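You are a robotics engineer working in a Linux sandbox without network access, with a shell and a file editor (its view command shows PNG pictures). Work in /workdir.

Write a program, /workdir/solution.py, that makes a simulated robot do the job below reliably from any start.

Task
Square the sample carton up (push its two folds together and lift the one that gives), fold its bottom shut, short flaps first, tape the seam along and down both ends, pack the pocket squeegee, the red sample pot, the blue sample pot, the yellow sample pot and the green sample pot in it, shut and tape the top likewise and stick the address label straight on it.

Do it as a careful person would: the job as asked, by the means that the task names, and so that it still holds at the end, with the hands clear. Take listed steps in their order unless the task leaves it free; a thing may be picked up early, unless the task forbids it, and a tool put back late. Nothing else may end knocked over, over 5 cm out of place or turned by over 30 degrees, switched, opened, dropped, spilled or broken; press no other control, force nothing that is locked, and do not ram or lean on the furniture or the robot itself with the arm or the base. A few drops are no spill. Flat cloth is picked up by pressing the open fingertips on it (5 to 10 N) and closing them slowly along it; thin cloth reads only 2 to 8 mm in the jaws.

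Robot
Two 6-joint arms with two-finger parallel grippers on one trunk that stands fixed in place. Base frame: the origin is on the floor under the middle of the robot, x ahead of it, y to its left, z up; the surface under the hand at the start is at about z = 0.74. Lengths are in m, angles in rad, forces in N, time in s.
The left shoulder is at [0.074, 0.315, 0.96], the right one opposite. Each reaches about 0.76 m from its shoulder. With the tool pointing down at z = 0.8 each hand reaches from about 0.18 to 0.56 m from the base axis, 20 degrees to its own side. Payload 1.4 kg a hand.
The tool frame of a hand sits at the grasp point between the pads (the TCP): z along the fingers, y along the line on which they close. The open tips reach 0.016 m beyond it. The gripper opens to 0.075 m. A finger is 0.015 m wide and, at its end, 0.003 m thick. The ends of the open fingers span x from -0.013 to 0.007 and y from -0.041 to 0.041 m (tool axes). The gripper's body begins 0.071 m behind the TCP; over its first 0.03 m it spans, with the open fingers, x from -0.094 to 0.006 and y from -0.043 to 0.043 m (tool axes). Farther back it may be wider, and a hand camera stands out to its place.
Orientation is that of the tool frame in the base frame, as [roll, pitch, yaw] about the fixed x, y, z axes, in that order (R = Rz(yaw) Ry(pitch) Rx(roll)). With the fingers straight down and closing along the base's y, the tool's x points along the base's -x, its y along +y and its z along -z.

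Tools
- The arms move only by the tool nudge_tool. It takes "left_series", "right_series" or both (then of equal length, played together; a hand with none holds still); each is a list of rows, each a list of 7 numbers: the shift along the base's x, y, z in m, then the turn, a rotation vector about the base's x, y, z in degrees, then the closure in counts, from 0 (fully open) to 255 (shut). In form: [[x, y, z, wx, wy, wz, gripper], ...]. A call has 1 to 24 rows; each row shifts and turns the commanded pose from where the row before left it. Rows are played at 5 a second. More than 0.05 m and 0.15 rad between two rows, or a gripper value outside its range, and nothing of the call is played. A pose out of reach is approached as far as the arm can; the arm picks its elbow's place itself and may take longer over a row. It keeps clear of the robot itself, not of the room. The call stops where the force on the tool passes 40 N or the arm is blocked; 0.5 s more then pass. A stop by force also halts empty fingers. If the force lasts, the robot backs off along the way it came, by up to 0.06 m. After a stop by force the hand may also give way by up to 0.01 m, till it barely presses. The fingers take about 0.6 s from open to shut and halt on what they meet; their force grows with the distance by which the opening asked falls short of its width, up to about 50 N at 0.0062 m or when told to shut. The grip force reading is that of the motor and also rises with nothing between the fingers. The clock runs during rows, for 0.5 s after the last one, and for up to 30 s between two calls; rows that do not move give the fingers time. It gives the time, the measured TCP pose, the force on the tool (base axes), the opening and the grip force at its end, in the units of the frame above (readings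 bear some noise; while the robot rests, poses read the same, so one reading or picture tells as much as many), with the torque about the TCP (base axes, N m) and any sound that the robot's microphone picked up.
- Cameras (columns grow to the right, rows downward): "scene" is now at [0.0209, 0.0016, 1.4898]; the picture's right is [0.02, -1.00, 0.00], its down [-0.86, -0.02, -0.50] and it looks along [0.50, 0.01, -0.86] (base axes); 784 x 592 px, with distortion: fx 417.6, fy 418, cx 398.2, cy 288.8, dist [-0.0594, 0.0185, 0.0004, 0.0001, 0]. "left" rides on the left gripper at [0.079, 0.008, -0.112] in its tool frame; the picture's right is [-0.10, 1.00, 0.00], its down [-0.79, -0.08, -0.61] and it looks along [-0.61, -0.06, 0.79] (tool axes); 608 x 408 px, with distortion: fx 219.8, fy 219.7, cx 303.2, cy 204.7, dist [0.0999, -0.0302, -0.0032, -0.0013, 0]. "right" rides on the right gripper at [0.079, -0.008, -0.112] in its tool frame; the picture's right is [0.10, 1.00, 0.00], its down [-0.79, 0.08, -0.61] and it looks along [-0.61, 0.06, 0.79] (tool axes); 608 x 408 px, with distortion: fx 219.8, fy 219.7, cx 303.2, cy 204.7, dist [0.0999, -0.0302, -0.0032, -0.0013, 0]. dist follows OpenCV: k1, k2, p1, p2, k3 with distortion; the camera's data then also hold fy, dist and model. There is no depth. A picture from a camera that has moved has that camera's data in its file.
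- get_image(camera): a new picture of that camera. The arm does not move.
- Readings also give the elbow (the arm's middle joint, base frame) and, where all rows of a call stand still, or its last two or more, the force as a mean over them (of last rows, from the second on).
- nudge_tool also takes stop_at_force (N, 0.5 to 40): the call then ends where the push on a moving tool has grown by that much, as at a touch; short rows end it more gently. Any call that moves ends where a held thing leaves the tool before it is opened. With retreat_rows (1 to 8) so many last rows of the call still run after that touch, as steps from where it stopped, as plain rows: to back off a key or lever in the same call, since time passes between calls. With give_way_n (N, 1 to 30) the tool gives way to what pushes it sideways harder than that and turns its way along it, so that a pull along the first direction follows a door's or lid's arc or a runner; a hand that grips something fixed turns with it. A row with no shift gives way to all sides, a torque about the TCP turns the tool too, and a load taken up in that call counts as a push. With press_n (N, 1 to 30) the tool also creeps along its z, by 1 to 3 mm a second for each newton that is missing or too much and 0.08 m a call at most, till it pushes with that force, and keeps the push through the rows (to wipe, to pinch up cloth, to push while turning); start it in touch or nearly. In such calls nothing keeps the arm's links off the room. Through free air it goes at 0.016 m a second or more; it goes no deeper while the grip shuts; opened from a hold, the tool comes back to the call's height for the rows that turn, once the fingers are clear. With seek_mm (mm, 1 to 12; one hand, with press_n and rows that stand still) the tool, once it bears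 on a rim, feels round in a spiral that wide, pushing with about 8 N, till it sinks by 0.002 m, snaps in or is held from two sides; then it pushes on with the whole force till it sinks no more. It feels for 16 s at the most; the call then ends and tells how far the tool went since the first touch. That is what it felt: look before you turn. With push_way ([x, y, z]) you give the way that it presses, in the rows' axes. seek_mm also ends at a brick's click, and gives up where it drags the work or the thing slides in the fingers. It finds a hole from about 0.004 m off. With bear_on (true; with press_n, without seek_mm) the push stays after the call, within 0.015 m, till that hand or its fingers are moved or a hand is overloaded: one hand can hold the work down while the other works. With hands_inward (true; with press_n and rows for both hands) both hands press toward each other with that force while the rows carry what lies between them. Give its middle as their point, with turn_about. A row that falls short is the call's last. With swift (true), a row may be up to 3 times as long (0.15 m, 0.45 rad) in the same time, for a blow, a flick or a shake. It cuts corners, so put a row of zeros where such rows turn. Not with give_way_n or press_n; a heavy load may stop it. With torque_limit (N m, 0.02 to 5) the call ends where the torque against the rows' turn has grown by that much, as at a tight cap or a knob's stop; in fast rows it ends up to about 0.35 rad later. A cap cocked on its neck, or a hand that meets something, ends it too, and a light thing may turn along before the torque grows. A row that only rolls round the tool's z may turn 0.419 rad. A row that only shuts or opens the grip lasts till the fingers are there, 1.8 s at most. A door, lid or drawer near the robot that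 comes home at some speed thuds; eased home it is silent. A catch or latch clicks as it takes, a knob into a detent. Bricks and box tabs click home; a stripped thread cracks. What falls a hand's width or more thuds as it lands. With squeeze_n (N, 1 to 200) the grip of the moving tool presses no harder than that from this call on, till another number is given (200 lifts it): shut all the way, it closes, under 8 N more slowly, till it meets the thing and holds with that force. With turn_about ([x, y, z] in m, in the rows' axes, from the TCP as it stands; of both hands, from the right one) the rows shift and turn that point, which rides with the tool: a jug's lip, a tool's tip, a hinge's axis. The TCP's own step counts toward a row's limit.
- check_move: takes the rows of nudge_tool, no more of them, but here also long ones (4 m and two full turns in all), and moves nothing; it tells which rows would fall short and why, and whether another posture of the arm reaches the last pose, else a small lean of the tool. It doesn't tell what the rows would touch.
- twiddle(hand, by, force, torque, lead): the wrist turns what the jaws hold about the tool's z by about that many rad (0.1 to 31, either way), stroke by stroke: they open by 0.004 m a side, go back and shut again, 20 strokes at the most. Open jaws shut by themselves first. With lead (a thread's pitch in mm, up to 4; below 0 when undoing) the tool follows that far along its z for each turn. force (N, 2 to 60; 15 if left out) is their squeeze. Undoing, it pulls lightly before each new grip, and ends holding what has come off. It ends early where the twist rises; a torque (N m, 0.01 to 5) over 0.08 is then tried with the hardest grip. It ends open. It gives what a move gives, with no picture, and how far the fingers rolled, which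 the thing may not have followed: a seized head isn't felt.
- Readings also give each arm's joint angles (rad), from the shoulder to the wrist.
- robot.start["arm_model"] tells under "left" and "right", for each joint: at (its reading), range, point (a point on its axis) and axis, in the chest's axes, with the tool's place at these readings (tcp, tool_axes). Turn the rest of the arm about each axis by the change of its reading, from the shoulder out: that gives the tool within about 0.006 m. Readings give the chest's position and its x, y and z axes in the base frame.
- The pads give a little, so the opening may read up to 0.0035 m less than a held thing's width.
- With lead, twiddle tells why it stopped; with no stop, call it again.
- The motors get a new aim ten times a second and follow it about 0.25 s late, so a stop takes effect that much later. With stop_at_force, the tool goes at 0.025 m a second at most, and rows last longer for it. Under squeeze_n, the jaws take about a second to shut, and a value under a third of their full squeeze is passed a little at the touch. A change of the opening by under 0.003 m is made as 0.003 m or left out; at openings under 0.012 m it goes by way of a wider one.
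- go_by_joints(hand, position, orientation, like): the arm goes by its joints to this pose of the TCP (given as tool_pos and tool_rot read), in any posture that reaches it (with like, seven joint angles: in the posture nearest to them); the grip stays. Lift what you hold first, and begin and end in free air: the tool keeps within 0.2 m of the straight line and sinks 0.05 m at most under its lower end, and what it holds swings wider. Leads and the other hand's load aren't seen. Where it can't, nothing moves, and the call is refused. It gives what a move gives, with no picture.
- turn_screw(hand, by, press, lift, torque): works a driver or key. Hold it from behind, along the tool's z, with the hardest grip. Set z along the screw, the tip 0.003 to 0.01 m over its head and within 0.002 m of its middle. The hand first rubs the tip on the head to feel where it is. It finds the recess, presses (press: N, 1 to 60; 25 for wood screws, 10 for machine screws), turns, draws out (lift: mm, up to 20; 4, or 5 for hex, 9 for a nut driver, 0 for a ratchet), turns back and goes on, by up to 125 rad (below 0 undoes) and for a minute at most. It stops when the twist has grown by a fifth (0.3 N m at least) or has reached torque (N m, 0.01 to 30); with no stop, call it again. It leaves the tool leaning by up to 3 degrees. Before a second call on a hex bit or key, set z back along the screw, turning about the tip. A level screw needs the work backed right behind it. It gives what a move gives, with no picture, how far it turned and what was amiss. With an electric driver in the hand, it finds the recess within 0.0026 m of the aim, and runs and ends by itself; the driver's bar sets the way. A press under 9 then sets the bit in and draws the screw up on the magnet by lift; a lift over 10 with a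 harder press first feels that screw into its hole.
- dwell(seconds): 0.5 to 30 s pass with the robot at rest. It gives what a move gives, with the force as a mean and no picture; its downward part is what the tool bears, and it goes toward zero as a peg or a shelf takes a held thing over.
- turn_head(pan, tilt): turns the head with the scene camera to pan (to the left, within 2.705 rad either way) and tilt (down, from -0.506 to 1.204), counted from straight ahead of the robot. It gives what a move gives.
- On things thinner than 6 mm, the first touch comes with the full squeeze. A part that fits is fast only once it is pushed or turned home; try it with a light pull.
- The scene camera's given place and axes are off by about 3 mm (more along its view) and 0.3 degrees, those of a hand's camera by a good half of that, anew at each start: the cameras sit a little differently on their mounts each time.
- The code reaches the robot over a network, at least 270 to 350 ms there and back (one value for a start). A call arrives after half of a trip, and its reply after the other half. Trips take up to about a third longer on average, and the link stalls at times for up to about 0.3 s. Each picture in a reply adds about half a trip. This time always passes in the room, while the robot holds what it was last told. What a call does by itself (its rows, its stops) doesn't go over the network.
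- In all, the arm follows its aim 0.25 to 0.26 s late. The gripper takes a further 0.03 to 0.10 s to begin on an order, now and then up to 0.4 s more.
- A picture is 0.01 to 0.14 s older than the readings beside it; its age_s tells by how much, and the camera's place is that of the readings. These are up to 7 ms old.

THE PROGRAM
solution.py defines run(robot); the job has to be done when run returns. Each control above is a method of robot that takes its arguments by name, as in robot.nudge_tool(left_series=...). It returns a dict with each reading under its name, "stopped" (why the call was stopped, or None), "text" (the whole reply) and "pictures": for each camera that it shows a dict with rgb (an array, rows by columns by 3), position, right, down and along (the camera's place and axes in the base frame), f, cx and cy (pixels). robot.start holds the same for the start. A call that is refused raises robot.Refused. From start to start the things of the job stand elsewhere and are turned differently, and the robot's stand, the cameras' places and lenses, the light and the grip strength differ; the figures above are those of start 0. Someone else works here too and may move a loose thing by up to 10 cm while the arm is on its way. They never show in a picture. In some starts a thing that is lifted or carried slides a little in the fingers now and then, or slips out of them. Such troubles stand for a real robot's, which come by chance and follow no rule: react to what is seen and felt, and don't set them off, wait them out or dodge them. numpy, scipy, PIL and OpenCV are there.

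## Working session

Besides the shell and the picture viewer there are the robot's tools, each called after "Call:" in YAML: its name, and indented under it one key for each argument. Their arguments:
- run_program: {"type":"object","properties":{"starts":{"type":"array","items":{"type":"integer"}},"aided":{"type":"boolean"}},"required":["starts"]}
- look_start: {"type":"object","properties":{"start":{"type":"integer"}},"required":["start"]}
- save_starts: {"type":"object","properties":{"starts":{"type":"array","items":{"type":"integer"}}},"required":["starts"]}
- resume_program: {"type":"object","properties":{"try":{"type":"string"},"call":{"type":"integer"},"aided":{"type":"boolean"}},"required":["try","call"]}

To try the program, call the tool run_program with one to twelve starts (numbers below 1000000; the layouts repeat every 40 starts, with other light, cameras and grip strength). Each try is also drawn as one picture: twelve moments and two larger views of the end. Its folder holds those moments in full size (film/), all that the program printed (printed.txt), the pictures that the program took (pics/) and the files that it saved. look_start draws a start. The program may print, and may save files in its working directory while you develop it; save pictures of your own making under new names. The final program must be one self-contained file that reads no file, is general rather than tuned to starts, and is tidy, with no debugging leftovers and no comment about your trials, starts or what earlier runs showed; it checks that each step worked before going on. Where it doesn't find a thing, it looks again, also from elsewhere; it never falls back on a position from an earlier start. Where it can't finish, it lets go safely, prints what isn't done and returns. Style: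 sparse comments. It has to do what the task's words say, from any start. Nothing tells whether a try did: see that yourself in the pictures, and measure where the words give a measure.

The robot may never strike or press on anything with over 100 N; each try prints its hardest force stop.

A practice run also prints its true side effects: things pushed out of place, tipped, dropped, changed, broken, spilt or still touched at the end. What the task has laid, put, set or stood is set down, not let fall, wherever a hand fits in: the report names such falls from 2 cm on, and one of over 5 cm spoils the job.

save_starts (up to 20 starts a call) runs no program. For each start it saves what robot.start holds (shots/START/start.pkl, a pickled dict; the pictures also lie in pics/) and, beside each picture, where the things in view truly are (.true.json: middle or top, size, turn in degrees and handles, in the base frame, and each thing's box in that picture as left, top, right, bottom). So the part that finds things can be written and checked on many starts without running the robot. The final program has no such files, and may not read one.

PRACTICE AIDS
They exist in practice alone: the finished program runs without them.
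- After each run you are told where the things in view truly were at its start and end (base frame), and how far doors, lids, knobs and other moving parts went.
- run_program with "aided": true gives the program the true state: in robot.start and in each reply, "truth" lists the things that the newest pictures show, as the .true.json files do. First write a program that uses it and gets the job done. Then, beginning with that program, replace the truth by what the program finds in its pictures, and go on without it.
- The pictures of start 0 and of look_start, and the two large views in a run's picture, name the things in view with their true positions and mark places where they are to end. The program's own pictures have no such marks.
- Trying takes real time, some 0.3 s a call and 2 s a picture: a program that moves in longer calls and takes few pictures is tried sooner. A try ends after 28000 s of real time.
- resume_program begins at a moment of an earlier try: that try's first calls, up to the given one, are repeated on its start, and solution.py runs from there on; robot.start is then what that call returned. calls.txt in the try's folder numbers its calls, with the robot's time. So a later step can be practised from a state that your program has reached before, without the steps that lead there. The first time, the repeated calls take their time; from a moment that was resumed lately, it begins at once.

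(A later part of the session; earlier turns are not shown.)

```bash
cd /workdir/dev; sed -n 1,330p job.py
```

```text
SHAPES = {'tray': RIM, 'feeder': BERTH, 'gun': GUN, 'squeegee': SQUEEGEE, **dict.fromkeys(POTS, POT)}
TAPING = vec(0.43, -0.1, -53)
PANS, SEEN = (-0.1, 0.15, -0.35), 0.56


class Bench:
    """Finds the things and gets the hands and the carton to where a step needs them."""

    def __init__(self, robot):
        self.body = Body(robot)
        self.room = Room(self.body)
        self.things = self.room.things
        self.pan = self.view = self.seen = self.gun_home = self.in_hand = self.upright = None
        self.packed, self.backdrops = [], {}

    @property
    def carton(self):
        return self.things['carton'][1]

    @property
    def roll(self):
        return self.things['carton'][0].roll

    def expect(self, spot=None, roll=None, walls=None, short=None, long=None):
        x = self.carton.copy()
        for part, value in ((np.s_[:3], spot), (3, walls), ([5, 7], short), ([4, 6], long)):
            if value is not None:
                x[part] = value
        self.things['carton'] = Carton(self.roll if roll is None else roll), x

    def rim(self, x):
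        return axes_of(x, MIDDLE[self.roll] + 0.047)

    def top(self, x):
        return axes_of(x, MIDDLE[self.roll] + 0.053)

    def look(self, pan=PANS[0]):
        if self.pan != pan:
            self.body.call('turn_head', pan=pan, tilt=1.0)
            self.pan = pan
        self.view = self.body.look()
        return self.view

    def park(self, *hands):
        goals = {h: PARK[h] for h in hands or SIDE if np.linalg.norm(self.body.aim(h)[0] - PARK[h][0]) > 0.02}
        if goals:
            self.room.travel(**goals)

    def views(self, h):
        """Pictures of one side of the table, from the head and then from that side's hand."""
        self.park(h)
        for pan in (0.4, 0.1, 0.7):
            yield self.look(pan * SIDE[h])
        for turn in (0, -30, 30):
            R = rot(Z, turn * SIDE[h] + 15 * (h == 'left') - 15)
            self.room.travel(**{h: (vec(0.06, 0.3 * SIDE[h], 1.0) + 0.27 * R[:, 0], R @ rot(Y, -5) @ DOWN)})
            yield self.body.look(h)

    def spot(self, view, name):
        pots = [self.things[colour][1] for colour in POTS if colour in self.things]
        if name in POTS:
            return find_pot(view, name, self.on_carton)
        if name == 'squeegee':
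            return find_squeegee(view, pots, self.on_carton)
        if name == 'tray':
            return find_tray(view, self.things['squeegee'][1], pots) if 'squeegee' in self.things else None
        return {'feeder': find_label, 'gun': find_gun}[name](view)

    def on_carton(self, point):
        return bool((abs((point - self.carton[:2]) @ rot(Z, self.carton[2])[:2, :2]) < (HALF_L, HALF_W)).all())

    def search(self, h, *names):
        missing = list(names)
        for view in self.views(h):
            for name in list(missing):
                x = self.spot(view, name)
                if x is not None:
                    self.things[name] = SHAPES[name], x
                    missing.remove(name)
            if not missing:
                return
        raise Trouble('not found: ' + ', '.join(missing))

    def calibrate(self):
        """Learns how the arms and cameras truly stand. Gives a new picture, if the carton lay still meanwhile."""
        body = self.body
        swing(body, **PARK)
        views = [self.look(pan) for pan in (0.4, -0.55, -0.1)]
        view, (flat, share) = max(((view, find_flat(view)) for view in views[::-1]), key=lambda seen: min(seen[1][1], 0.8))
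        if share < 0.5:
            raise Trouble('the flat carton was not found')
        survey, good = Survey(body, view, flat), dict.fromkeys(SIDE, 0)
        for other in views:
            if other is not view:
                survey.add(other)
        for h in SIDE:
            for pose in survey_poses(body, h, flat, 6, 0):
                swing(body, **{h: pose})
                good[h] += survey.add(body.look(h))
            swing(body, **{h: PARK[h]})
        flat = survey.finish()
        self.things['carton'] = Carton(0), flat_carton(flat)
        view = self.look()
        return view if min(good.values()) > 2 and np.abs((find_flat(view)[0] - flat) * vec(1, 1, 0.15)).max() < 0.004 else None

    def take_stock(self):
        view = self.calibrate() or self.calibrate() or self.calibrate()
        if view is None:
            raise Trouble('the hands could not be checked against the carton')
        self.room.edge = find_table_edge(view)
        self.backdrops = {pan: backdrop(view if pan == PANS[0] else self.look(pan), self.carton) for pan in PANS}
        poster = next((ends for ends in map(find_poster, self.backdrops.values()) if ends is not None), None)
        if poster is not None:
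            self.room.add_poster(poster)
        self.search('left', *POTS, 'squeegee', 'tray')
        self.search('right', 'feeder', 'gun')
        self.gun_home = self.things['gun'][1]
        self.park()
        self.see_carton()

    def locate(self, pan=PANS[0], walls=0.0, short=0.0, long=0.0):
        """The carton in a new picture, with its angles free by so much, and how well it fits."""
        view, (shape, x) = self.look(pan), self.things['carton']
        if x[3] < 3 and not walls:
            flat, share = find_flat(view)
            return flat_carton(flat), share + 0.06
        view.backdrop = self.backdrops[pan]
        others, angles = self.room.solids(['carton']), vec(walls, long, short, long, short)

        def likely(guess):
            rough = fit(view, shape, guess, (0.12, 0.12, 35, walls, 0, 0, 0, 0), others, 7200)[0]
            return fit(view, shape, rough, (0.012, 0.012, 5, *angles), others)
        states = [x]
        if walls:
            states += [np.r_[x[:3], angle, x[4:]] for angle in (10, 35, 60, 88) if abs(angle - x[3]) > 12]
        for flap in np.flatnonzero(angles[1:]) + 4:
            states += [np.where(np.arange(8) == flap, angle, y) for y in states for angle in (5, 50) if abs(angle - x[flap]) > 22]
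        fits = [fit(view, shape, x, (0.025, 0.025, 10, *angles), others, 2400 if any(angles) else 1200)] + [likely(y) for y in states]
        x, share = max(fits, key=lambda seen: explained(view, shape, seen[0], others) * (1.05 if seen is fits[0] else 1))
        if walls and x[3] > 45:
            x = fit(view, MOUTH, x, (0, 0, 0, *angles), others, 200)[0]
        return x, share

    def see_carton(self, **free):
        for pan in PANS:
            x, share = self.locate(pan, **free)
            if share > SEEN:
                self.things['carton'], self.seen = (self.things['carton'][0], x), (pan, self.view)
                return x
        raise Trouble('the carton is not as it should be')

    def in_place(self):
        pan, before = self.seen
        view = self.look(pan)
        view.backdrop = before.backdrop
        return still_there(before, view, *self.things['carton']) > 0.72

    def ways_up(self, station, height, skip=()):
        return {h: way_up(self.room.judge(h, skip, self.body.opening(h), self.room.held[h]), pose, height) for h, pose in station.items()}

    def descend(self, ways):
        self.body.move(**{h: way[-2::-1] for h, way in ways.items()}, step=0.025)
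        self.body.settle(*ways)

    def rise(self, height, *hands, skip=()):
        self.body.relax(*hands)
        self.body.move(**{h: way[1:] for h, way in self.ways_up({h: self.body.aim(h) for h in hands}, height, skip).items()}, step=0.03)

    def begin(self, station, height, need=None, usual=None):
        """Brings the hands down to their first station at the carton, which is first put where the step has room."""
        for _ in range(4):
            if need:
                self.arrange(need, usual)
            ways = self.ways_up(station(self.carton), height)
            self.room.travel(**{h: way[-1] for h, way in ways.items()})
            if self.in_place():
                self.descend(ways)
                return self.carton
            self.park(*ways)
            self.see_carton()
        raise Trouble('the carton does not stay in its place')

    def finish(self, height, **free):
        self.rise(height, *SIDE)
        self.park()
        return self.see_carton(**free)

    def standing_room(self, roll, x):
        gap = Blocks(self.room.blocks(['carton'])).clearance(outline(roll, x))
        return min(gap - 0.008, 0.5 * (x[0] - self.room.edge - (0.095 if roll % 180 else 0.055)))

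    def clamp_pitch(self, roll, *spots):
        """The room that both hands have on the carton at these spots, and their best pitches."""
        best = dict.fromkeys(SIDE, (-1.0, 0))
        for pitch in (30, 45, 15, 58, 0, -15, 70):
            for h in SIDE:
                if best[h][0] < 0.012:
                    best[h] = max(best[h], (self.room.spare([{h: clamp(x, MIDDLE[roll], pitch, 0, 0.018)[h]} for x in spots]), pitch))
        rooms, pitches = zip(*best.values())
        return min(rooms), pitches

    def arrange(self, need, usual):
        """Puts the carton where a step has the room that it needs, near its usual spot."""
        upright = self.carton[3] > 45

        def worth(spot, clamped=upright):
            x = np.r_[spot, self.carton[3:]]
            room = min(self.standing_room(self.roll, x), 0.012)
            if room > -0.01:
                room = min(room, need(x), self.clamp_pitch(self.roll, x)[0] if clamped else 1.0)
            return room - 0.0007 * (((spot - usual) / vec(0.08, 0.08, 12)) ** 2).sum() - 0.1 * (room < -0.01)
        if worth(self.carton[:3], False) > 0.008:
            return
        best = best_spot(worth, usual)
        for slack in (0.003, 0.005, 0.008):
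            if worth(self.carton[:3], False) > worth(best) - slack or upright and self.clamp_pitch(self.roll, self.carton)[0] < -0.008:
                return
            (self.carry if upright else self.slide)(best)

    def slide(self, spot):
        body = self.body
        body.jaws(left=0, right=0, rows=1)
        x = self.begin(lambda x: dragging(x, 0, 0.015), 0.08)[:3]
        body.move(**dragging(x, 3.5), step=0.008)
        count = int(max(np.linalg.norm(spot[:2] - x[:2]) / 0.02, abs(spot[2] - x[2]) / 8)) + 1
        way = [dragging(x + (spot - x) * min(1.0, k / count), 3.5) for k in range(1, count + 4)]
        body.follow(way, limit=5, yielding=SIDE, step=0.012)
        body.let_up(*SIDE)
        self.expect(spot)
        self.finish(0.07)

    def take(self, pitch, need=None, usual=None):
        self.body.jaws(left=0, right=0, rows=1)
        height = MIDDLE[self.roll]
        x = self.begin(lambda x: clamp(x, height, pitch(x), 0, 0.02), 0.08, need, usual)
        self.body.through([clamp(x, height, pitch(x)), clamp(x, height, pitch(x), self.clamp_force())], step=0.008, rest=2)
        return x, pitch(x)

    def clamp_force(self):
        return 10 if self.packed else 6

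    def put(self, spot, roll, pitch):
        height = MIDDLE[roll]
        self.body.through([clamp(spot, height - 0.002, pitch, self.clamp_force()), clamp(spot, height, pitch), clamp(spot, height, pitch, 0, 0.022)], step=0.008)
        self.expect(spot, roll)
        self.finish(0.08)

    def carry(self, goal):
        """Carries the carton toward a spot, as far as the hands have room without a new hold."""
        x = self.carton[:3]
        enough = min(0.008, *(self.clamp_pitch(self.roll, y)[0] for y in (x, goal))) - 0.002
        spot = next((y for y in np.linspace(goal, x, 4)[:3] if self.clamp_pitch(self.roll, x, y)[0] > enough), (x + goal) / 2)
        x, pitch = self.take(lambda x: self.clamp_pitch(self.roll, x, spot)[1])
        height, force, weight = MIDDLE[self.roll] + 0.018, self.clamp_force(), 0.6 * len(self.packed)
        self.body.through([clamp(y, height, pitch, force, weight=weight) for y in np.linspace(x[:3], spot, 5)], step=0.012, turn=0.05)
        self.put(spot, self.roll, pitch)

    def roll_over(self):
        """Turns the carton a quarter turn forward between both hands."""
        roll, below, ahead = self.roll, MIDDLE[self.roll], FORWARD[self.roll]

        def station(x, spot, first, share, force=0.0):
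            a = np.radians(88 * share)
            height = below * np.cos(a) + ahead * np.sin(a) + np.interp(share, (0, 0.7, 1), (0.02, 0.016, 0.006))
            return clamp(x[:3] + min(1.0, 2 * share) * (spot - x[:3]), height, first - 88 * share, force)

        def first_pitch(x):
            return max((66, 58, 73), key=lambda p: min(0.01, self.room.spare([clamp(x, below, p, 0, 0.015)])))

        def worth(spot):
            load = held_by(clamp(x, below, first)['left'], outline(roll, x))
            room = min(self.room.spare([station(x, spot, first, share) for share in (0.25, 0.5, 0.75)], loads=(load, NOTHING)),
                       self.room.spare([clamp(spot, ahead, first - 88, 0, 0.015)]), self.standing_room(roll + 90, np.r_[spot, x[3:]]),
                       self.clamp_pitch(roll + 90, spot)[0])
            return min(room, 0.012) - 0.0007 * (((spot - usual) / vec(0.05, 0.05, 8)) ** 2).sum()
        usual = vec(0.41, -0.06, -90)
        x, first = self.take(first_pitch, lambda x: self.room.spare([clamp(x, below, 66, 0, 0.015)]), usual)
        spot = best_spot(worth, usual)
        self.body.through([station(x, spot, first, share, 6) for share in np.linspace(0, 1, 13)], step=0.02, turn=0.08)
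        if roll == 90:
            self.expect(short=0, long=0)
        self.put(spot, roll + 90, first - 88)

    def roll_to(self, roll):
        while self.roll < roll:
            self.roll_over()

    def see_afresh(self):
        """Finds the carton after a step went wrong, with those angles free that may have changed."""
        x = self.carton
        if self.roll:
            self.see_carton(short=20 * (x[[4, 6]].max() < 20), long=16 * (x[[5, 7]].min() > 55))
        else:
            self.see_carton(walls=16)


def best_spot(worth, usual):
    best = vec(*usual)
    if worth(best) < 0.011:
        best = max((best + (x, y, turn) for x in (-0.09, -0.045, 0, 0.045) for y in (-0.08, -0.03, 0.02, 0.07) for turn in (-14, 0, 14)), key=worth)
    return climb(worth, best, (0.025, 0.025, 8), 90, 0.011)


def flat_carton(x):
    return vec(*x[:2] + 0.075 * _rz(x[2])[:2, 0], np.degrees(x[2]), 2, 0, 0, 0, 0)


class Folder(Bench):
    """Squares the carton, folds its flaps and tapes them."""

    def squaring_room(self, x):
        square = np.r_[tube(x, 0, 0, 0)[:2], x[2], 90, x[4:]]
        return min(self.room.spare([{'right': scooping(x, 0.275, 0, 0.03)}], (0, 0.03)), self.room.spare([{'right': squeezing(x, 0.37)}], (0, 0.075)),
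                   self.room.spare([{'left': backstop(x, 48, 0, 0.01), 'right': shearing(x, a, 5, 0.01)} for a in (15, 115)]),
                   self.clamp_pitch(0, square)[0])

    def expect_walls(self, angle):
        self.expect((*tube(self.carton, 0.075 * np.cos(np.radians(angle)), 0, 0)[:2], self.carton[2]), walls=angle)

    def open_tube(self):
        """Lifts the right fold and pushes it toward the left one until the walls part."""
        body = self.body

        def station(x):
            body.jaws(left=0, right=0.03, rows=1)
            return {'left': backstop(x, 30, 0.018, 0.008), 'right': scooping(x, 0.275, 0.018, 0.03)}
        x = self.begin(station, 0.08, self.squaring_room, (0.38, -0.12, -95))
        body.through([{'left': backstop(x, 30, gap=gap), 'right': scooping(x, along, -0.004, 0.03)} for gap, along in ((0.005, 0.27), (0, 0.24))], step=0.006)
```

```bash
cd /workdir/dev; sed -n 331,660p job.py
```

```text
        body.move(right=scooping(x, 0.235, 0.03, 0.03), step=0.01)
        body.grip['right'] = 0.0
        body.move(right=[scooping(x, 0.225, 0.04, 0.075), squeezing(x, 0.37)], step=0.006)
        for length in np.arange(0.355, 0.29, -0.01):
            body.move(right=squeezing(x, length), step=0.006, rest=2)
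            if np.linalg.norm(body.pose('right')[0] - body.pose('left')[0]) < 0.277:
                break
        _, u, _ = axes_of(x)
        body.move(right=[shifted(body.pose('right'), d) for d in (0.03 * u - 0.02 * Z, 0.085 * u - 0.03 * Z, 0.1 * u)], step=0.012)
        body.move(left=backstop(x, 30, 0.005, 0.008), step=0.01)
        self.expect(walls=14)
        self.finish(0.08, walls=12)

    def raise_walls(self):
        """Pushes the right fold up and over toward the left one."""
        body = self.body
        body.jaws(left=0, right=0, rows=1)
        x = self.begin(lambda x: {'left': backstop(x, 48, 0.018, 0.008), 'right': shearing(x, x[3], 0, 0.02)}, 0.08)
        body.move(left=[backstop(x, 48, 0.004, -0.002), backstop(x, 48, gap=-0.002)], right=shearing(x, x[3]), step=0.006)
        first = max(x[3] + 3, 35)
        body.move(right=[shearing(x, a, np.interp(a, (10, 35), (6, 4))) for a in (x[3], *np.linspace(x[3] + 3, first, 6))], step=0.008)
        body.follow([{'right': shearing(x, a, 4)} for a in (*np.arange(first + 8, 110, 9), 114, 114)], limit=9, step=0.01)
        body.wait(30)
        body.relax('right')
        body.move(right=[shearing(x, a, 2 * (a > 95)) for a in range(107, 56, -7)] + [shearing(x, 58, 0, 0.02)], step=0.012)
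        body.move(left=backstop(x, 48, 0.005, 0.012), step=0.01)
        self.expect_walls(62)
        self.finish(0.08, walls=16)

    def rock(self, angle, seconds):
        """Leads the upper wall over, so that the creases are bent to that angle for a while."""
        body, braced = self.body, self.carton[3] < 78

        def station(x):
            return {'right': on_tube(x, x[3], height=0.015), **({'left': backstop(x, 48, 0.018, 0.008)} if braced else {})}

        def lead(angles):
            body.follow([{'right': on_tube(x, a, np.interp(a, (90, 135), (12, 9)), 0.08 * (a - x[3]))} for a in angles], limit=6, yielding=['right'], step=0.01)
        body.jaws(left=0, right=0, rows=1)
        x = self.begin(station, 0.05)
        if braced:
            body.move(left=[backstop(x, 48, 0.004, -0.002), backstop(x, 48, gap=-0.002)], step=0.006)
        body.move(right=[on_tube(x, x[3], force) for force in (0, 12)], step=0.008)
        if braced:
            lead(np.arange(x[3] + 5, 101, 6))
            body.move(left=[backstop(x, 48, 0.004, 0.02), backstop(x, 60, 0.06, 0.07)], step=0.015)
            self.park('left')
        first = 98 if braced else x[3]
        lead([*np.linspace(first, angle, int(abs(angle - first) / 7) + 2)[1:], angle])
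        self.look()
        body.wait(seconds)
        body.relax('right')
        body.move(right=[on_tube(x, a, 8 * (1 - share), 0.08 * (angle - x[3]) * (1 - share)) for a, share in zip(np.linspace(angle, 91, 6), np.linspace(0, 1, 6))], step=0.01)
        self.expect_walls(88)
        return self.finish(0.06, walls=16)[3]

    def square_up(self):
        seconds, back = 20, 90
        for _ in range(10):
            angle = self.carton[3]
            if abs(angle - 90) < 1.6:
                return
            if angle < 5:
                self.expect(walls=2)
                self.open_tube()
            elif angle < 50:
                self.raise_walls()
            elif angle < 90:
                self.rock(137, seconds)
                seconds, back = 30, 90
            else:
                back -= 1.2 * (angle - 90)
                self.rock(back, 0.5)
        raise Trouble('the carton does not stay square')

    def fold_short(self):
        body, deepest = self.body, {'left': 135, 'right': 118 if self.packed else 135}

        def station(x, share, first=-25, pushing=1.0):
            angles = {h: first + share * (deepest[h] - first) for h in SIDE}
            return {h: on_short_flap(h, self.rim(x), a, pushing * np.interp(a, (-5, 0, 30, 140), (0, 0.08, 0.2, 0.42))) for h, a in angles.items()}
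        for _ in range(3):
            first = self.carton[[5, 7]].min() - 25
            body.jaws(left=0, right=0, rows=1)
            x = self.begin(lambda x: station(x, 0, first, 0), 0.06, lambda x: self.room.spare([station(x, share) for share in (0, 0.4, 1)]), (0.41, -0.06, -88))
            body.through([station(x, share, first) for share in np.linspace(0.07, 1, 14)], step=0.012)
            self.look()
            body.wait(30)
            body.through([station(x, share, 55, max(0.0, 1.6 * share - 0.6)) for share in np.linspace(1, 0, 8)], step=0.015)
            self.expect(short=85)
            if self.finish(0.06, short=20)[[5, 7]].min() > 55:
                return self.expect(short=88)
        raise Trouble('the short flaps do not stay down')

    def taping_room(self, x):
        top, r = self.top(x), ROLLER_RADIUS
        u, loads = top[1], (NOTHING, held_by((GRIP_AT, GRIP), GUN_BEADS))
        early = (WALL + 0.015, -0.055, 5), (WALL, 0.018, 8), (0.025, r, 15, -8 * Z)
        late = (-WALL - 0.008, r + 0.002, 33), (-WALL - 0.006, -0.012, 45), (-WALL, -0.058, 47, 4 * u), (-WALL - 0.02, -0.05, 32)
        return min(self.room.spare([{'left': on_seam(top, 18), 'right': rolling(top, *w)} for w in early], (0.036, 0.024), loads),
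                   self.room.spare([{'left': on_corner(top, 12), 'right': rolling(top, *w)} for w in late], (0, 0.024), loads))

    def folding_room(self, x):
        rim = self.rim(x)
        room = self.room.spare([{'left': on_far_flap(rim, -22), 'right': on_flap_root(rim, 16)}, {'left': on_far_flap(rim, 88, 0.6)},
                                {'left': holding_far_flap(rim, 88, 1.05), 'right': on_near_flap(rim, -22)}])
        return min(room, 0.009 + 0.25 * self.taping_room(x))

    def crease(self, h, first, station):
        """Leads one hand's long flap shut. A station is made from the angle, the moment and the other hand's counterpush."""
        for angle in (-8, 0, 6, 13, 21, 29, 37, 46, 55, 64, 73, 81, 88):
            if angle > first - 12:
                moment = np.interp(angle, (-5, 0, 10, 35, 90), (0, 0.2, 0.4, 0.48, 0.46))
                self.body.move(**station(angle, moment, 14 * moment * np.cos(np.radians(angle))), step=0.012)
                self.body.correct(h, 5, False)

    def fold_far(self):
        """The right hand keeps the carton in place and its short flap down."""
        body = self.body
        x = self.begin(lambda x: {'left': on_far_flap(self.rim(x), x[6] - 22), 'right': on_flap_root(self.rim(x), height=0.02)}, 0.07, self.folding_room, TAPING)
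        rim = self.rim(x)
        body.follow([{'right': on_flap_root(rim, down)} for down in (2, 9, 16)], limit=4, yielding=['right'], step=0.008)
        self.crease('left', x[6], lambda a, moment, push: {'left': on_far_flap(rim, a, moment), 'right': on_flap_root(rim, 16, push)})
        self.look()
        body.wait(8)
        body.relax('left')
        body.move(left=[on_far_flap(rim, a, max(0, a - 55) / 90) for a in (88, 78, 68, 58, 48, 30)], step=0.012)
        body.let_up('right')
        self.expect(long=(x[4], 48))

    def fold_near(self):
        """The left hand keeps the carton in place and the far flap down."""
        body = self.body
        x = self.begin(lambda x: {'left': holding_far_flap(self.rim(x), x[6] - 16), 'right': on_near_flap(self.rim(x), x[4] - 22)}, 0.05, self.folding_room, TAPING)
        rim = self.rim(x)
        body.follow([{'left': holding_far_flap(rim, x[6] + share * (88 - x[6]), 0.52 * share)} for share in (0, 0.25, 0.5, 0.75, 1)], limit=4, step=0.012)
        body.follow([{'left': holding_far_flap(rim, 88, moment)} for moment in (0.8, 1.05)], limit=4, yielding=['left'], step=0.012)
        self.crease('right', x[4], lambda a, moment, push: {'left': holding_far_flap(rim, 88, 1.05, push), 'right': on_near_flap(rim, a, moment)})
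        self.look()
        body.wait(30)
        body.relax(*SIDE)
        body.through([{'left': holding_far_flap(rim, a, max(0, a - 55) / 90), 'right': on_near_flap(rim, a, max(0, a - 55) / 90)} for a in (88, 78, 68, 58, 48, 36)], step=0.012)
        self.expect(long=52)

    def fold_long(self):
        for _ in range(5):
            self.body.jaws(left=0, right=0, rows=1)
            (self.fold_far if self.carton[6] < 32 else self.fold_near)()
            if self.finish(0.06, long=16)[[4, 6]].min() > 40:
                return
        raise Trouble('the long flaps do not stay down')

    def hover(self, h, name, grasp, opening):
        """Lowers an open hand round a thing after a close look at it."""
        for _ in range(4):
            shape, x = self.things[name]
            pose = grasp(x)
            self.body.jaws(**{h: opening}, rows=1)
            ways = self.ways_up({h: pose}, 0.085, [name])
            self.room.travel(**{h: ways[h][-1]})
            view = self.body.look(h)
            seen, share = fit(view, shape, x, (0.014, 0.014, 0 if name in POTS else 6), self.room.solids([name]))
            if share > 0.55:
                self.things[name] = shape, seen
                turn, o = rot(Z, seen[2] - x[2]), standing_at(x)[0]
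                way = [(standing_at(seen)[0] + turn @ (p - o), turn @ R) for p, R in ways[h]]
                self.descend({h: way[1:]})
                self.descend({h: way[:2]})
                return way[0]
            self.search(h, name)
        raise Trouble(f'the {name} is not where it was seen')

    def lift_gun(self, grasp):
        body = self.body
        for _ in range(3):
            pose = self.hover('right', 'gun', grasp, 0.06)
            body.jaws(right=0, rows=5)
            if 0.017 < body.width('right') < 0.03:
                x = self.things.pop('gun')[1]
                o, G = standing_at(x)
                self.room.held['right'] = held_by(pose, carried(GUN_BEADS, o + GUN_HEIGHT * Z, G))
                body.load['right'] = 3.7, (o + G @ vec(0.015, 0, GUN_HEIGHT) - pose[0]) @ pose[1]
                return x
            body.jaws(right=0.06)
            self.rise(0.09, 'right')
            self.search('right', 'gun')
        raise Trouble('the tape gun could not be gripped')

    def lay_gun(self, x, pose):
        body = self.body
        body.move(right=shifted(pose, 0.012 * Z), step=0.02)
        body.settle('right')
        body.move(right=pose, step=0.008)
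        body.load['right'], self.room.held['right'], self.things['gun'] = (0.0, np.zeros(3)), NOTHING, (GUN, x)
        body.move(right=pose)
        body.jaws(right=0.06)
        self.rise(0.09, 'right', skip=['gun'])

    @staticmethod
    def turned_gun(x, yaw):
        return vec(*x[:2] + ((rot(Z, x[2]) - rot(Z, yaw)) @ HUB)[:2], yaw)

    def wrist_turn(self, x):
        """How far the gun must be turned for the hand to take it with the camera toward its nose."""
        return next((turn for turn in range(0, 60, 2) if self.body.margin('right', on_handle(self.turned_gun(x, x[2] + turn))) > 0.09), 0)

    def turn_gun(self, yaw):
        grip = rot(Y, -5) @ DOWN
        x = self.lift_gun(lambda x: on_handle(x, grip=grip))
        way = [self.turned_gun(x, a) for a in np.linspace(x[2], yaw, 5)]
        self.body.move(right=[shifted(on_handle(y, grip=grip), 0.015 * Z) for y in way], step=0.015, turn=0.06)
        self.lay_gun(way[-1], on_handle(way[-1], grip=grip))

    def take_gun(self):
        x = self.things['gun'][1]
        if self.wrist_turn(x) > 8:
            self.turn_gun(x[2] + self.wrist_turn(x))
        self.lift_gun(lambda x: on_handle(x, self.wrist_turn(x)))
        self.room.held['right'] = held_by((GRIP_AT, GRIP), GUN_BEADS)
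        self.rise(0.12, 'right')

    def return_gun(self):
        x = self.turned_gun(self.gun_home, self.gun_home[2] + self.wrist_turn(self.gun_home))
        ways = self.ways_up({'right': shifted(on_handle(x), 0.012 * Z)}, 0.11)
        self.room.travel(right=ways['right'][-1])
        self.body.move(right=ways['right'][:0:-1], step=0.025)
        self.lay_gun(x, on_handle(x))

    def hold_seam(self):
        """Presses both long flaps shut with the left hand. Gives its pose for a push along the seam."""
        body = self.body
        body.jaws(left=0.07, rows=1)
        top = self.top(self.begin(lambda x: {'left': on_seam(self.top(x), 0, 0.055)}, 0.04))
        body.follow([{'left': on_seam(top, force, z)} for force, z in ((1, 0.032), (4, 0.022), (8, 0.012), (14, 0.002))], limit=3, step=0.012)
        body.jaws(left=0.036)
        body.relax('left')
        body.move(left=on_seam(top, 18), step=0.012)
        p, R = body.pose('left')

        def brace(push):
            return pressing((p, R), push * top[1] - 18 * Z, p + R @ PAD_EDGE)
        body.move(left=brace(0), step=0.012)
        self.expect(long=90)
        return brace

    def glide(self, top, *way):
        """Takes the gun through the air, round an edge of the carton."""
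        self.body.relax('right')
        self.body.move(right=[rolling(top, *w) for w in way], step=0.01, turn=0.05)
        self.body.settle('right')

    def roll_tape(self, top, *way):
        """Rolls the gun on the carton. Gives how far the roller stands from its aim at the end."""
        for w in way:
            self.body.follow([{'right': rolling(top, *w)}], limit=6, yielding=['right'], step=0.008, turn=0.05)
            lag = roller_of(self.body.pose('right')) - roller_of(self.body.aim('right'))
            if abs(lag[2]) > 0.03 or self.body.width('right') < 0.012:
                raise Trouble('the tape gun lost its way on the carton')
        return lag

    def start_tape(self, top, brace):
        """Sticks the tape's end to the right wall and rolls it up. Gives the carton's top as the roller felt it."""
        body, u = self.body, top[1]
        self.room.travel(right=rolling(top, WALL + 0.02, 0.05, 5))
        for force in (6, 8, 10):
            self.glide(top, (WALL + 0.012, -0.056, 5))
            self.roll_tape(top, (WALL, -0.056, 5, -2 * u))
            body.heard = ''
            body.move(left=brace(0.7 * force), right=rolling(top, WALL, -0.056, 5, -force * u), step=0.008)
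            off = self.roll_tape(top, *[(WALL, z, 5, -force * u) for z in (-0.045, -0.033, -0.021, -0.011)]) @ u
            top = (top[0] + (off - np.clip(off, -0.005, 0.005)) * u, *top[1:])
            body.relax('right')
            body.move(left=brace(0), right=rolling(top, WALL + 0.003, -0.007, 5), step=0.01)
            if 'rip' in body.heard:
                return top
            self.glide(top, (WALL + 0.012, -0.011, 5))
        raise Trouble('the tape does not stick')

    def lay_tape(self, top):
        body, u, r = self.body, top[1], ROLLER_RADIUS

        def along(*places):
            return [(s, r, np.interp(s, (-0.1, -0.02, 0.025, 0.1), (32, 20, 15, 12)), -np.interp(s, (-0.1, -0.06), (6, 8)) * Z) for s in places]
        self.glide(top, (WALL + 0.002, 0.018, 8), (HALF_L - 0.01, 0.018, 12))
        self.roll_tape(top, (HALF_L - 0.011, r, 12, -3 * Z), *along(0.095, 0.078, 0.06, 0.042, 0.025))
        body.let_up('left')
        body.move(left=shifted(on_seam(top, 0, 0.025), -0.02 * u), step=0.015)
        body.jaws(left=0, rows=1)
        body.move(left=[on_corner(top, 0, 0.03), on_corner(top, 0, 0.012)], step=0.02)
        body.settle('left')
        body.follow([{'left': on_corner(top, force)} for force in (3, 8, 14)], limit=3, yielding=['left'], step=0.012)
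        self.roll_tape(top, *along(0.02, 0, -0.02, -0.04, -0.06, -0.08, -0.095))
        self.glide(top, (-0.098, r + 0.002, 32), (-0.105, r + 0.008, 32), (-WALL - 0.008, r + 0.002, 33))
        self.glide(top, (-WALL - 0.008, -0.002, 38), (-WALL - 0.006, -0.012, 45))
        self.roll_tape(top, (-WALL, -0.012, 46, 2 * u), *[(-WALL, z, 47, 4 * u) for z in (-0.014, -0.024, -0.036, -0.048, -0.058)])
        body.heard = ''
        for lean in (42, 37, 32, 28, 24):
            if lean > 35 or 'snap' not in body.heard:
                self.roll_tape(top, (-WALL, -0.058, lean, 4 * u))
        body.relax('right')
        body.move(right=[rolling(top, *w) for w in ((-WALL - 0.002, -0.058, 32), (-WALL - 0.02, -0.05, 30), (-WALL - 0.02, 0, 22), (-WALL - 0.015, 0.06, 15))], step=0.012)
        body.move(right=rolling(top, 0.15, 0.07, 10))

    def is_taped(self):
        c, u, w = self.top(self.see_carton())
        end = c - (HALF_L + 0.002) * u
        return taped_share(self.seen[1], c - 0.09 * u, c + 0.09 * u, w) > 0.6 and taped_share(self.seen[1], end - 0.015 * Z, end - 0.04 * Z, w) > 0.2

    def tape(self):
        for _ in range(2):
            self.arrange(self.taping_room, TAPING)
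            self.take_gun()
            self.see_carton()
            brace = self.hold_seam()
            self.lay_tape(self.start_tape(self.top(self.see_carton()), brace))
            self.body.let_up('left')
            self.rise(0.07, 'left')
            self.return_gun()
            self.park()
            if self.is_taped():
                return self.expect(short=90)
        raise Trouble('the tape does not lie on the seam')
```

```bash
cd /workdir/dev; cat find.py
```

```text
POTS = {'red': 2, 'blue': 221, 'yellow': 52, 'green': 135}
HALF_L, HALF_W, FLAP = 0.107, 0.0765, 0.075
MIDDLE = {0: 0.0785, 90: 0.126, 180: 0.0785, 270: 0.0528}


def turns(axis, deg):
    return Rotation.from_rotvec(np.radians(np.reshape(deg, (-1, 1))) * axis).as_matrix()


def box_edges(half, least=0.02):
    steps, edges = np.linspace(-0.85, 0.85, 6), []
    for k in np.flatnonzero(2 * vec(*half) > least):
        for a, b in ((-1, -1), (-1, 1), (1, -1), (1, 1)):
            edges.append(np.roll(np.c_[steps, np.full(6, a), np.full(6, b)], k, axis=1) * half)
    return np.array(edges)


def ring_edges(radius):
    a = np.linspace(0, 2 * PI, 48, endpoint=False).reshape(8, 6)
    return radius * np.stack([np.cos(a), np.sin(a), 0 * a], -1)


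class Shape:
    """Boxes, upright drums and level rings that stand on the table at x, y and a turn in degrees."""

    def __init__(self, boxes=(), drums=(), rings=()):
        self.centres = np.array([part[0] for part in (*boxes, *drums, *rings)], float)
        self.solids = [(vec(*half), 0.0) for _, half in boxes] + [(vec(r, r, h), r) for _, r, h in drums]
        self.edges = [box_edges(half) for _, half in boxes] + [np.zeros((0, 6, 3))] * len(drums) + [ring_edges(r) for _, r in rings]

    def local(self, x):
        return np.broadcast_to(self.centres, (len(x), *self.centres.shape)), np.broadcast_to(np.eye(3), (len(x), len(self.centres), 3, 3))

    def varied(self, x, changes):
        return x + changes

    def parts(self, x):
        (p, R), turn = self.local(x), turns(Z, x[:, 2])
        return np.c_[x[:, :2], np.full(len(x), TABLE)][:, None] + p @ turn.transpose(0, 2, 1), turn[:, None] @ R

    def blocks(self, x):
        p, R = self.parts(np.array([x], float))
        return [(p[0, i], R[0, i], *solid) for i, solid in enumerate(self.solids)]

    def points(self, x, chosen=None):
        p, R = self.parts(x)
        local = np.concatenate(self.edges)
        part = np.concatenate([np.full(len(e), i) for i, e in enumerate(self.edges)])
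        if chosen is not None:
            local, part = local[chosen], part[chosen]
        return p[:, part, None] + local @ R[:, part].transpose(0, 1, 3, 2)


class Carton(Shape):
    """The carton rolled forward by 0 (top flaps away), 90 (bottom up), 180 or 270 degrees (top up).
    After x, y and turn come the angle of its walls and the folds of the near, right, far and left flap at its open end."""

    def __init__(self, roll):
        self.roll = roll
        self.solids = [(vec(*half), 0.0) for w, h, f in 2 * [(0.105, 0.0505, 0.1005), (0.075, 0.0465, 0.071)]
                       for half in ((w, h, 0.002), (f, FLAP / 2, 0.002), (f, FLAP / 2, 0.002))]
        self.edges = [box_edges(half) for half, _ in self.solids]

    def varied(self, x, changes):
        """The upper wall of the lying tube, which shows best, stays put while the others lean."""
        y = x + changes
        if not self.roll:
            y[:, :2] += 0.075 * (np.cos(np.radians(x[..., 3])) - np.cos(np.radians(y[:, 3])))[:, None] * turns(Z, y[:, 2])[:, :2, 0]
        return y

    def local(self, x):
        n, shear = len(x), x[:, 3]
        p, R, corner = [], [], np.zeros((n, 3))
        for i in range(4):
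            wall = turns(-Y, i // 2 * 180 + i % 2 * shear)
            w, h, _ = self.solids[3 * i][0]
            middle = corner + wall @ vec(w, 0, -0.0017)
            corner = corner + wall @ vec(2 * w, 0, 0)
            p.append(middle), R.append(wall)
            for end in (-1, 1):
                shut = end == -1 and self.roll > 90
                fold = np.full(n, 90.0) if shut else x[:, 4 + (i if self.roll < 270 else (2 - i) % 4)] * ((end == -1) == (self.roll <= 90))
                flap = wall @ turns(X, end * fold)
                p.append(middle + wall @ vec(0, end * h, 0) + flap @ vec(0, end * FLAP / 2, 0)), R.append(flap)
        p, R = np.stack(p, 1), np.stack(R, 1)
        p = p - p[:, ::3].mean(1, keepdims=True)
        roll = rot(-X, self.roll)
        height = MIDDLE[self.roll] if self.roll else 0.0037 + 0.075 * np.sin(np.radians(shear))[:, None, None]
        return p @ roll.T + height * Z, roll @ R


MOUTH = Carton(0)
MOUTH.edges = [e[(e[:, :, 1] < -0.036).all(1) & (i % 3 == 1)] for i, e in enumerate(MOUTH.edges)]
POT = Shape(drums=[((0, 0, 0.025), 0.027, 0.0208)], rings=[((0, 0, 0.046), 0.027)])
SQUEEGEE = Shape([((0, 0.011, 0.015), (0.045, 0.016, 0.011)), ((0, -0.016, 0.015), (0.045, 0.011, 0.003))])
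TRAY = Shape([((0, 0, 0.011), (0.085, 0.125, 0.001))])
FEEDER = Shape([((0, 0.026, 0.037), (0.06, 0.059, 0.037)), ((0, 0, 0.075), (0.038, 0.057, 0.0003))])
GUN = Shape([((-0.092, -0.017, 0.027), (0.062, 0.012, 0.014))], [((0.036, 0.009, 0.027), 0.053, 0.0265), ((0.128, -0.04, 0.027), 0.026, 0.0265)],
            [((0.036, 0.009, 0.055), 0.037), ((0.036, 0.009, 0.054), 0.053)])


def in_sight(view, points, blocks):
    seen = (points - view.p) @ view.R[:, 2] > 0.03
    for centre, R, half, rounding in blocks:
        start, d = (points - centre) @ R, (view.p - points) @ R + 1e-9
        t = np.stack([(s * np.maximum(half - 0.0004 - vec(0.2, 0.2, 0) * rounding, 1e-4) - start) / d for s in (-1, 1)])
        seen &= (t.min(0).max(-1) > t.max(0).min(-1)) | (t.max(0).min(-1) < 0)
    return seen


def slopes(view, blur):
    """Gradients of the colours, relative to the brightness around; none on the robot or where the backdrop has the same."""
    if view.free is None:
        view.free = 1 - robot_mask(view).astype(np.float32)
    if blur not in view.slopes:
        picture = view.rgb.astype(np.float32)
        scale = blur * view.free / (cv2.GaussianBlur(picture.mean(2), (0, 0), 3 * blur + 2) + 20)
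        smooth = cv2.GaussianBlur(picture, (0, 0), blur)
        found = [g * scale[..., None] for g in np.gradient(smooth, axis=(1, 0))]
        if view.backdrop:
            middle = vec(0.5, -0.1, TABLE)
            shift = np.c_[np.eye(2), view.project(middle) - view.backdrop.project(middle)]
            fresh = [g - cv2.warpAffine(old, shift, (view.w, view.h)) for g, old in zip(found, slopes(view.backdrop, blur))]
            before, after = (cv2.GaussianBlur((gx * gx + gy * gy).sum(2), (0, 0), blur)[..., None] for gx, gy in (found, fresh))
            found = [np.where(after < before, new, g) for g, new in zip(found, fresh)]
        view.slopes[blur] = found
    return view.slopes[blur]


def backdrop(view, flat):
    """The picture with the flat carton blanked out."""
    view.free = 1 - robot_mask(view).astype(np.float32)
    hull = cv2.convexHull(view.project(Carton(0).points(flat[None]).reshape(-1, 3)).astype(np.int32))
    cv2.polylines(view.free, [hull], True, 0, 15)
    cv2.fillConvexPoly(view.free, hull, 0)
    view.slopes = {}
    return view


def edge_strength(view, points, seen, blur):
    px = view.project(points).astype(np.float32)
    t = np.gradient(px, axis=-2)
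    t *= seen[..., None] / (np.linalg.norm(t, axis=-1, keepdims=True) + 1e-6)
    flat = px.reshape(len(px), -1, 2)
    gx, gy = (cv2.remap(g, flat, None, cv2.INTER_LINEAR).reshape(*px.shape[:-1], 3) for g in slopes(view, blur))
    return np.linalg.norm((gx * t[..., 1:] - gy * t[..., :1]).sum(-2), axis=-1) / np.maximum(seen.sum(-1), 1)


def fit(view, shape, guess, span, others=(), count=1200):
    """The shape's numbers within span of the guess that best explain the picture's edges, and the share found."""
    rng, best, span = np.random.default_rng(0), vec(*guess), vec(*span)
    x = shape.varied(best, span * rng.uniform(-1, 1, (count, len(span))))
    spread = span * 1.5 / count ** (1 / max(3, np.count_nonzero(span)))
    for _ in range(9):
        points = shape.points(best[None])[0]
        seen = in_sight(view, points, shape.blocks(best) + list(others))
        chosen = seen.sum(1) > 2
        if not chosen.any():
            return best, 0.0
        px = view.project(points[chosen])
        pixels = np.linalg.norm(view.project(shape.points(best[None] + spread * (np.arange(len(span)) < 3), chosen)[0]) - px, axis=-1).mean()
        blur = min((0.8, 1.3, 2.0, 3.0, 4.5), key=lambda b: abs(b - 0.6 * pixels))
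        weight = seen[chosen].mean(1) * np.sqrt(np.linalg.norm(px[:, 0] - px[:, -1], axis=1))
        strength = np.concatenate([edge_strength(view, shape.points(part, chosen), seen[chosen], blur) for part in np.array_split(x, len(x) // 1200 + 1)])
        order = np.argsort(-(np.log1p(strength / 0.05) @ weight))
        best, found = x[order[0]], np.tanh(strength[order[0]] / 0.05)
        changed = (rng.random((400, len(span))) < 0.7) & (np.arange(400) % 20 > 0)[:, None]
        x = shape.varied(np.repeat(x[order[:20]], 20, axis=0), spread * rng.normal(size=changed.shape) * changed)
        spread = spread * 0.68
    free = view.sample(shape.points(best[None], chosen)[0], view.free).mean(1)
    return best, float(found @ weight / max(free @ weight, 0.5 * weight.sum()))


def edge_pixels(view, shape, x, others):
    points, lines = shape.points(x[None])[0], np.zeros((view.h, view.w), np.uint8)
    for px, seen in zip(np.round(8 * view.project(points)).astype(np.int32), in_sight(view, points, shape.blocks(x) + others)):
        if seen.sum() > 1:
            cv2.polylines(lines, [px[seen]], False, 1, 2, shift=3)
    return lines > 0


def explained(view, shape, x, others):
    """How much of the picture's edges lies on the shape's, with no pixel counted twice."""
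    lines = edge_pixels(view, shape, x, others)
    strength = np.sqrt(sum((g[lines] ** 2).sum(1) for g in slopes(view, 0.8)))
    return np.clip(strength - 0.02, 0, 0.05).sum()


def still_there(before, view, shape, x):
    """The share of a shape's edges in an earlier picture that shows again where the robot does not hide it."""
    old, new = np.array(slopes(before, 1.3)), np.array(slopes(view, 1.3))
    lines = edge_pixels(before, shape, x, []) & (view.free > 0)
    return (old * new)[:, lines].sum() / ((old * old)[:, lines].sum() + 1e-9)


def top_view(view, z, cell=0.002):
    """Points of a level plane, with the hue, saturation and value seen there."""
    grid = np.stack(np.meshgrid(np.arange(0.1, 0.9, cell), np.arange(-0.85, 0.7, cell), [z], indexing='ij'), -1)[:, :, 0]
    slopes(view, 1.3)
    colour = view.sample(grid, cv2.GaussianBlur(view.rgb, (0, 0), 0.8) * view.free[..., None] / 255)
    colour *= ((grid - view.p) @ view.R[:, 2] > 0.45 * np.linalg.norm(grid - view.p, axis=-1))[..., None]
    return (grid, *cv2.split(cv2.cvtColor(colour, cv2.COLOR_RGB2HSV)))


def patches(grid, mask, least):
    """The points of each connected patch of at least that many cells, the largest first."""
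    count, label, stats, _ = cv2.connectedComponentsWithStats(cv2.morphologyEx(mask.astype(np.uint8), cv2.MORPH_OPEN, np.ones((3, 3))))
    return [grid[label == i][:, :2] for i in np.argsort(-stats[:, 4]) if i and stats[i, 4] >= least]


def near_hue(hue, middle, within):
    return abs((hue - middle + 180) % 360 - 180) < within


def heading(d):
    return np.degrees(np.arctan2(d[1], d[0]))


def long_way(points):
    return np.linalg.eigh(np.cov(points.T))[1][:, 1]


def surest(fits, least):
    x, share = max(fits, key=lambda f: f[1], default=(None, 0))
    return x if share > least else None


def find_pot(view, colour, avoid=lambda p: False):
    grid, hue, sat, val = top_view(view, TABLE + 0.046)
    if colour == 'yellow':
        mask = near_hue(hue, 54, 12) & (sat > np.where(val > 0.93, 0.2, 0.42))
    else:
        mask = near_hue(hue, POTS[colour], 12 if colour == 'red' else 24) & (sat > np.where(val > 0.85, 0.13, 0.28))
    mask &= (val > 0.2) & (grid[..., 1] > -0.22)
    lid, fits = mask | (val > 0.96), []
    for patch in patches(grid, mask, 90):
        if np.ptp(patch @ long_way(patch)) < 0.11 and not avoid(patch.mean(0)):
            x, share = fit(view, POT, (*patch.mean(0), 0), (0.034, 0.034, 0), count=600)
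            away = np.linalg.norm(grid[..., :2] - x[:2], axis=-1)
            fits.append((x, share * lid[away < 0.024].mean() ** 2 * min(1.0, mask[away < 0.045].sum() / 150)))
    return surest(fits, 0.55)


def find_squeegee(view, pots=(), avoid=lambda p: False):
    grid, hue, sat, val = top_view(view, TABLE + 0.018)
    mask = near_hue(hue, 48, 13) & (sat > 0.36) & (val > 0.35) & (grid[..., 1] > -0.22)
    others, fits = [b for x in pots for b in POT.blocks(x)], []
    for level in (0.36, 0.5, 0.62):
        for patch in patches(grid, mask & (sat > level), 200):
            d = long_way(patch)
            length, width = np.ptp(patch @ d), np.ptp(patch @ vec(-d[1], d[0]))
            if 0.06 < length < 0.11 and width < 0.6 * length and not avoid(patch.mean(0)):
                for s in (-1, 1):
                    x, share = fit(view, SQUEEGEE, (*patch.mean(0) + 0.014 * s * vec(-d[1], d[0]), heading(s * d)), (0.014, 0.014, 9), others, 500)
                    wood, blade = (cv2.cvtColor(view.sample(c + np.linspace(-0.03, 0.03, 7)[None, :, None] * R[:, 0] + half[2] * Z) / np.float32(255), cv2.COLOR_RGB2HSV)[0].mean(0)
                                   for c, R, half, _ in SQUEEGEE.blocks(x))
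                    if blade[1] > wood[1] + 0.08 and wood[2] > 0.7 * blade[2] and near_hue(wood[0], 40, 22):
                        fits.append((x, share))
    return surest(fits, 0.5)


def find_label(view):
    grid, hue, sat, val = top_view(view, TABLE + 0.075)
    ground = cv2.morphologyEx(val, cv2.MORPH_OPEN, np.ones((61, 61)))
    mask = cv2.morphologyEx(((sat < 0.2) & (val > 1.7 * ground + 0.1)).astype(np.uint8), cv2.MORPH_CLOSE, np.ones((7, 7)))
    fits = []
    for patch in patches(grid, mask * (grid[..., 1] < -0.2), 1100):
        middle, size, turn = cv2.minAreaRect(patch.astype(np.float32))
        if 0.06 < min(size) < 0.09 and 0.085 < max(size) < 0.13:
            fits.append(fit(view, FEEDER, (*middle, (turn + 90 * (size[0] > size[1])) % 180 - 180), (0.012, 0.012, 6), count=500))
    return surest(fits, 0.6)


def find_gun(view):
    grid, hue, sat, val = top_view(view, TABLE + 0.04)
    red = patches(grid, near_hue(hue, 2, 12) & (sat > 0.45) & (val > 0.1) & (grid[..., 1] < -0.2), 250)
    fits = []
    for handle in red:
        d = long_way(handle)
        for hub in red:
            way = hub.mean(0) - handle.mean(0)
            if np.ptp(handle @ d) > 0.08 and 0.09 < abs(way @ d) < 0.18 and np.ptp(hub @ long_way(hub)) < 0.095:
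                yaw = heading(d * np.sign(way @ d))
                guess = 0.5 * (hub.mean(0) + handle.mean(0)) + (rot(Z, yaw) @ vec(0.028, 0.004, 0))[:2]
                fits.append(fit(view, GUN, (*guess, yaw), (0.025, 0.025, 10)))
    return surest(fits, 0.6)


def find_tray(view, squeegee, pots):
    middle, turn = np.mean([x[:2] for x in (squeegee, *pots)], axis=0), squeegee[2]
    others = [b for x in pots for b in POT.blocks(x)]
    return surest([fit(view, TRAY, (*middle, turn), (0.035, 0.035, 12), others)], 0.4)


def find_poster(view):
    """The two ends of the poster's foot."""
    grid, hue, sat, val = top_view(view, TABLE + 0.004)
    pale = cv2.morphologyEx(((sat < 0.2) & (val > 0.27)).astype(np.uint8), cv2.MORPH_CLOSE, np.ones((5, 5)))
    found = patches(grid, pale * (grid[..., 0] > 0.45) * (abs(grid[..., 1] + 0.13) < 0.37), 4000)
    if not found:
        return None
    foot = np.array([found[0][found[0][:, 1] == y].min(0) for y in np.unique(found[0][:, 1])])
    lines = [np.polyfit(foot[[i, i + 30], 1], foot[[i, i + 30], 0], 1) for i in range(len(foot) - 30)]
    on = max((abs(np.polyval(l, foot[:, 1]) - foot[:, 0]) < 0.004 for l in lines if abs(l[0]) < 0.6), key=np.sum, default=np.zeros(1))
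    if on.sum() < 90:
        return None
    ends = foot[on, 1][[0, -1]]
    return np.c_[np.polyval(np.polyfit(foot[on, 1], foot[on, 0], 1), ends), ends]


def find_table_edge(view):
    """The least x at which the table is seen to be."""
    grid, hue, sat, val = top_view(view, TABLE)
    wood = (near_hue(hue, 30, 14) & (sat > 0.22))[:, abs(grid[0, :, 1]) < 0.35]
    share = wood.sum(1) / np.maximum((val > 0)[:, abs(grid[0, :, 1]) < 0.35].sum(1), 60)
    return grid[np.argmax(np.convolve(share > 0.55, np.ones(12), 'valid') == 12), 0, 0]


def taped_share(view, a, b, across):
    """How much of a line on the carton differs in colour from the card beside it, without being a dark gap."""
    colours = np.log(cv2.GaussianBlur(view.rgb.astype(np.float32), (0, 0), 0.8) + 10)
    strip, card = (view.sample(np.linspace(a, b, 10)[:, None] + np.outer(offsets, across), colours).mean(1) for offsets in ((-0.012, 0, 0.012), (-0.045, 0.045)))
    d = strip - card
    return np.mean((np.linalg.norm(d, axis=1) > 0.07) & ((d.mean(1) > -0.12) | (d[:, 0] - d[:, 2] > 0.2)))
```

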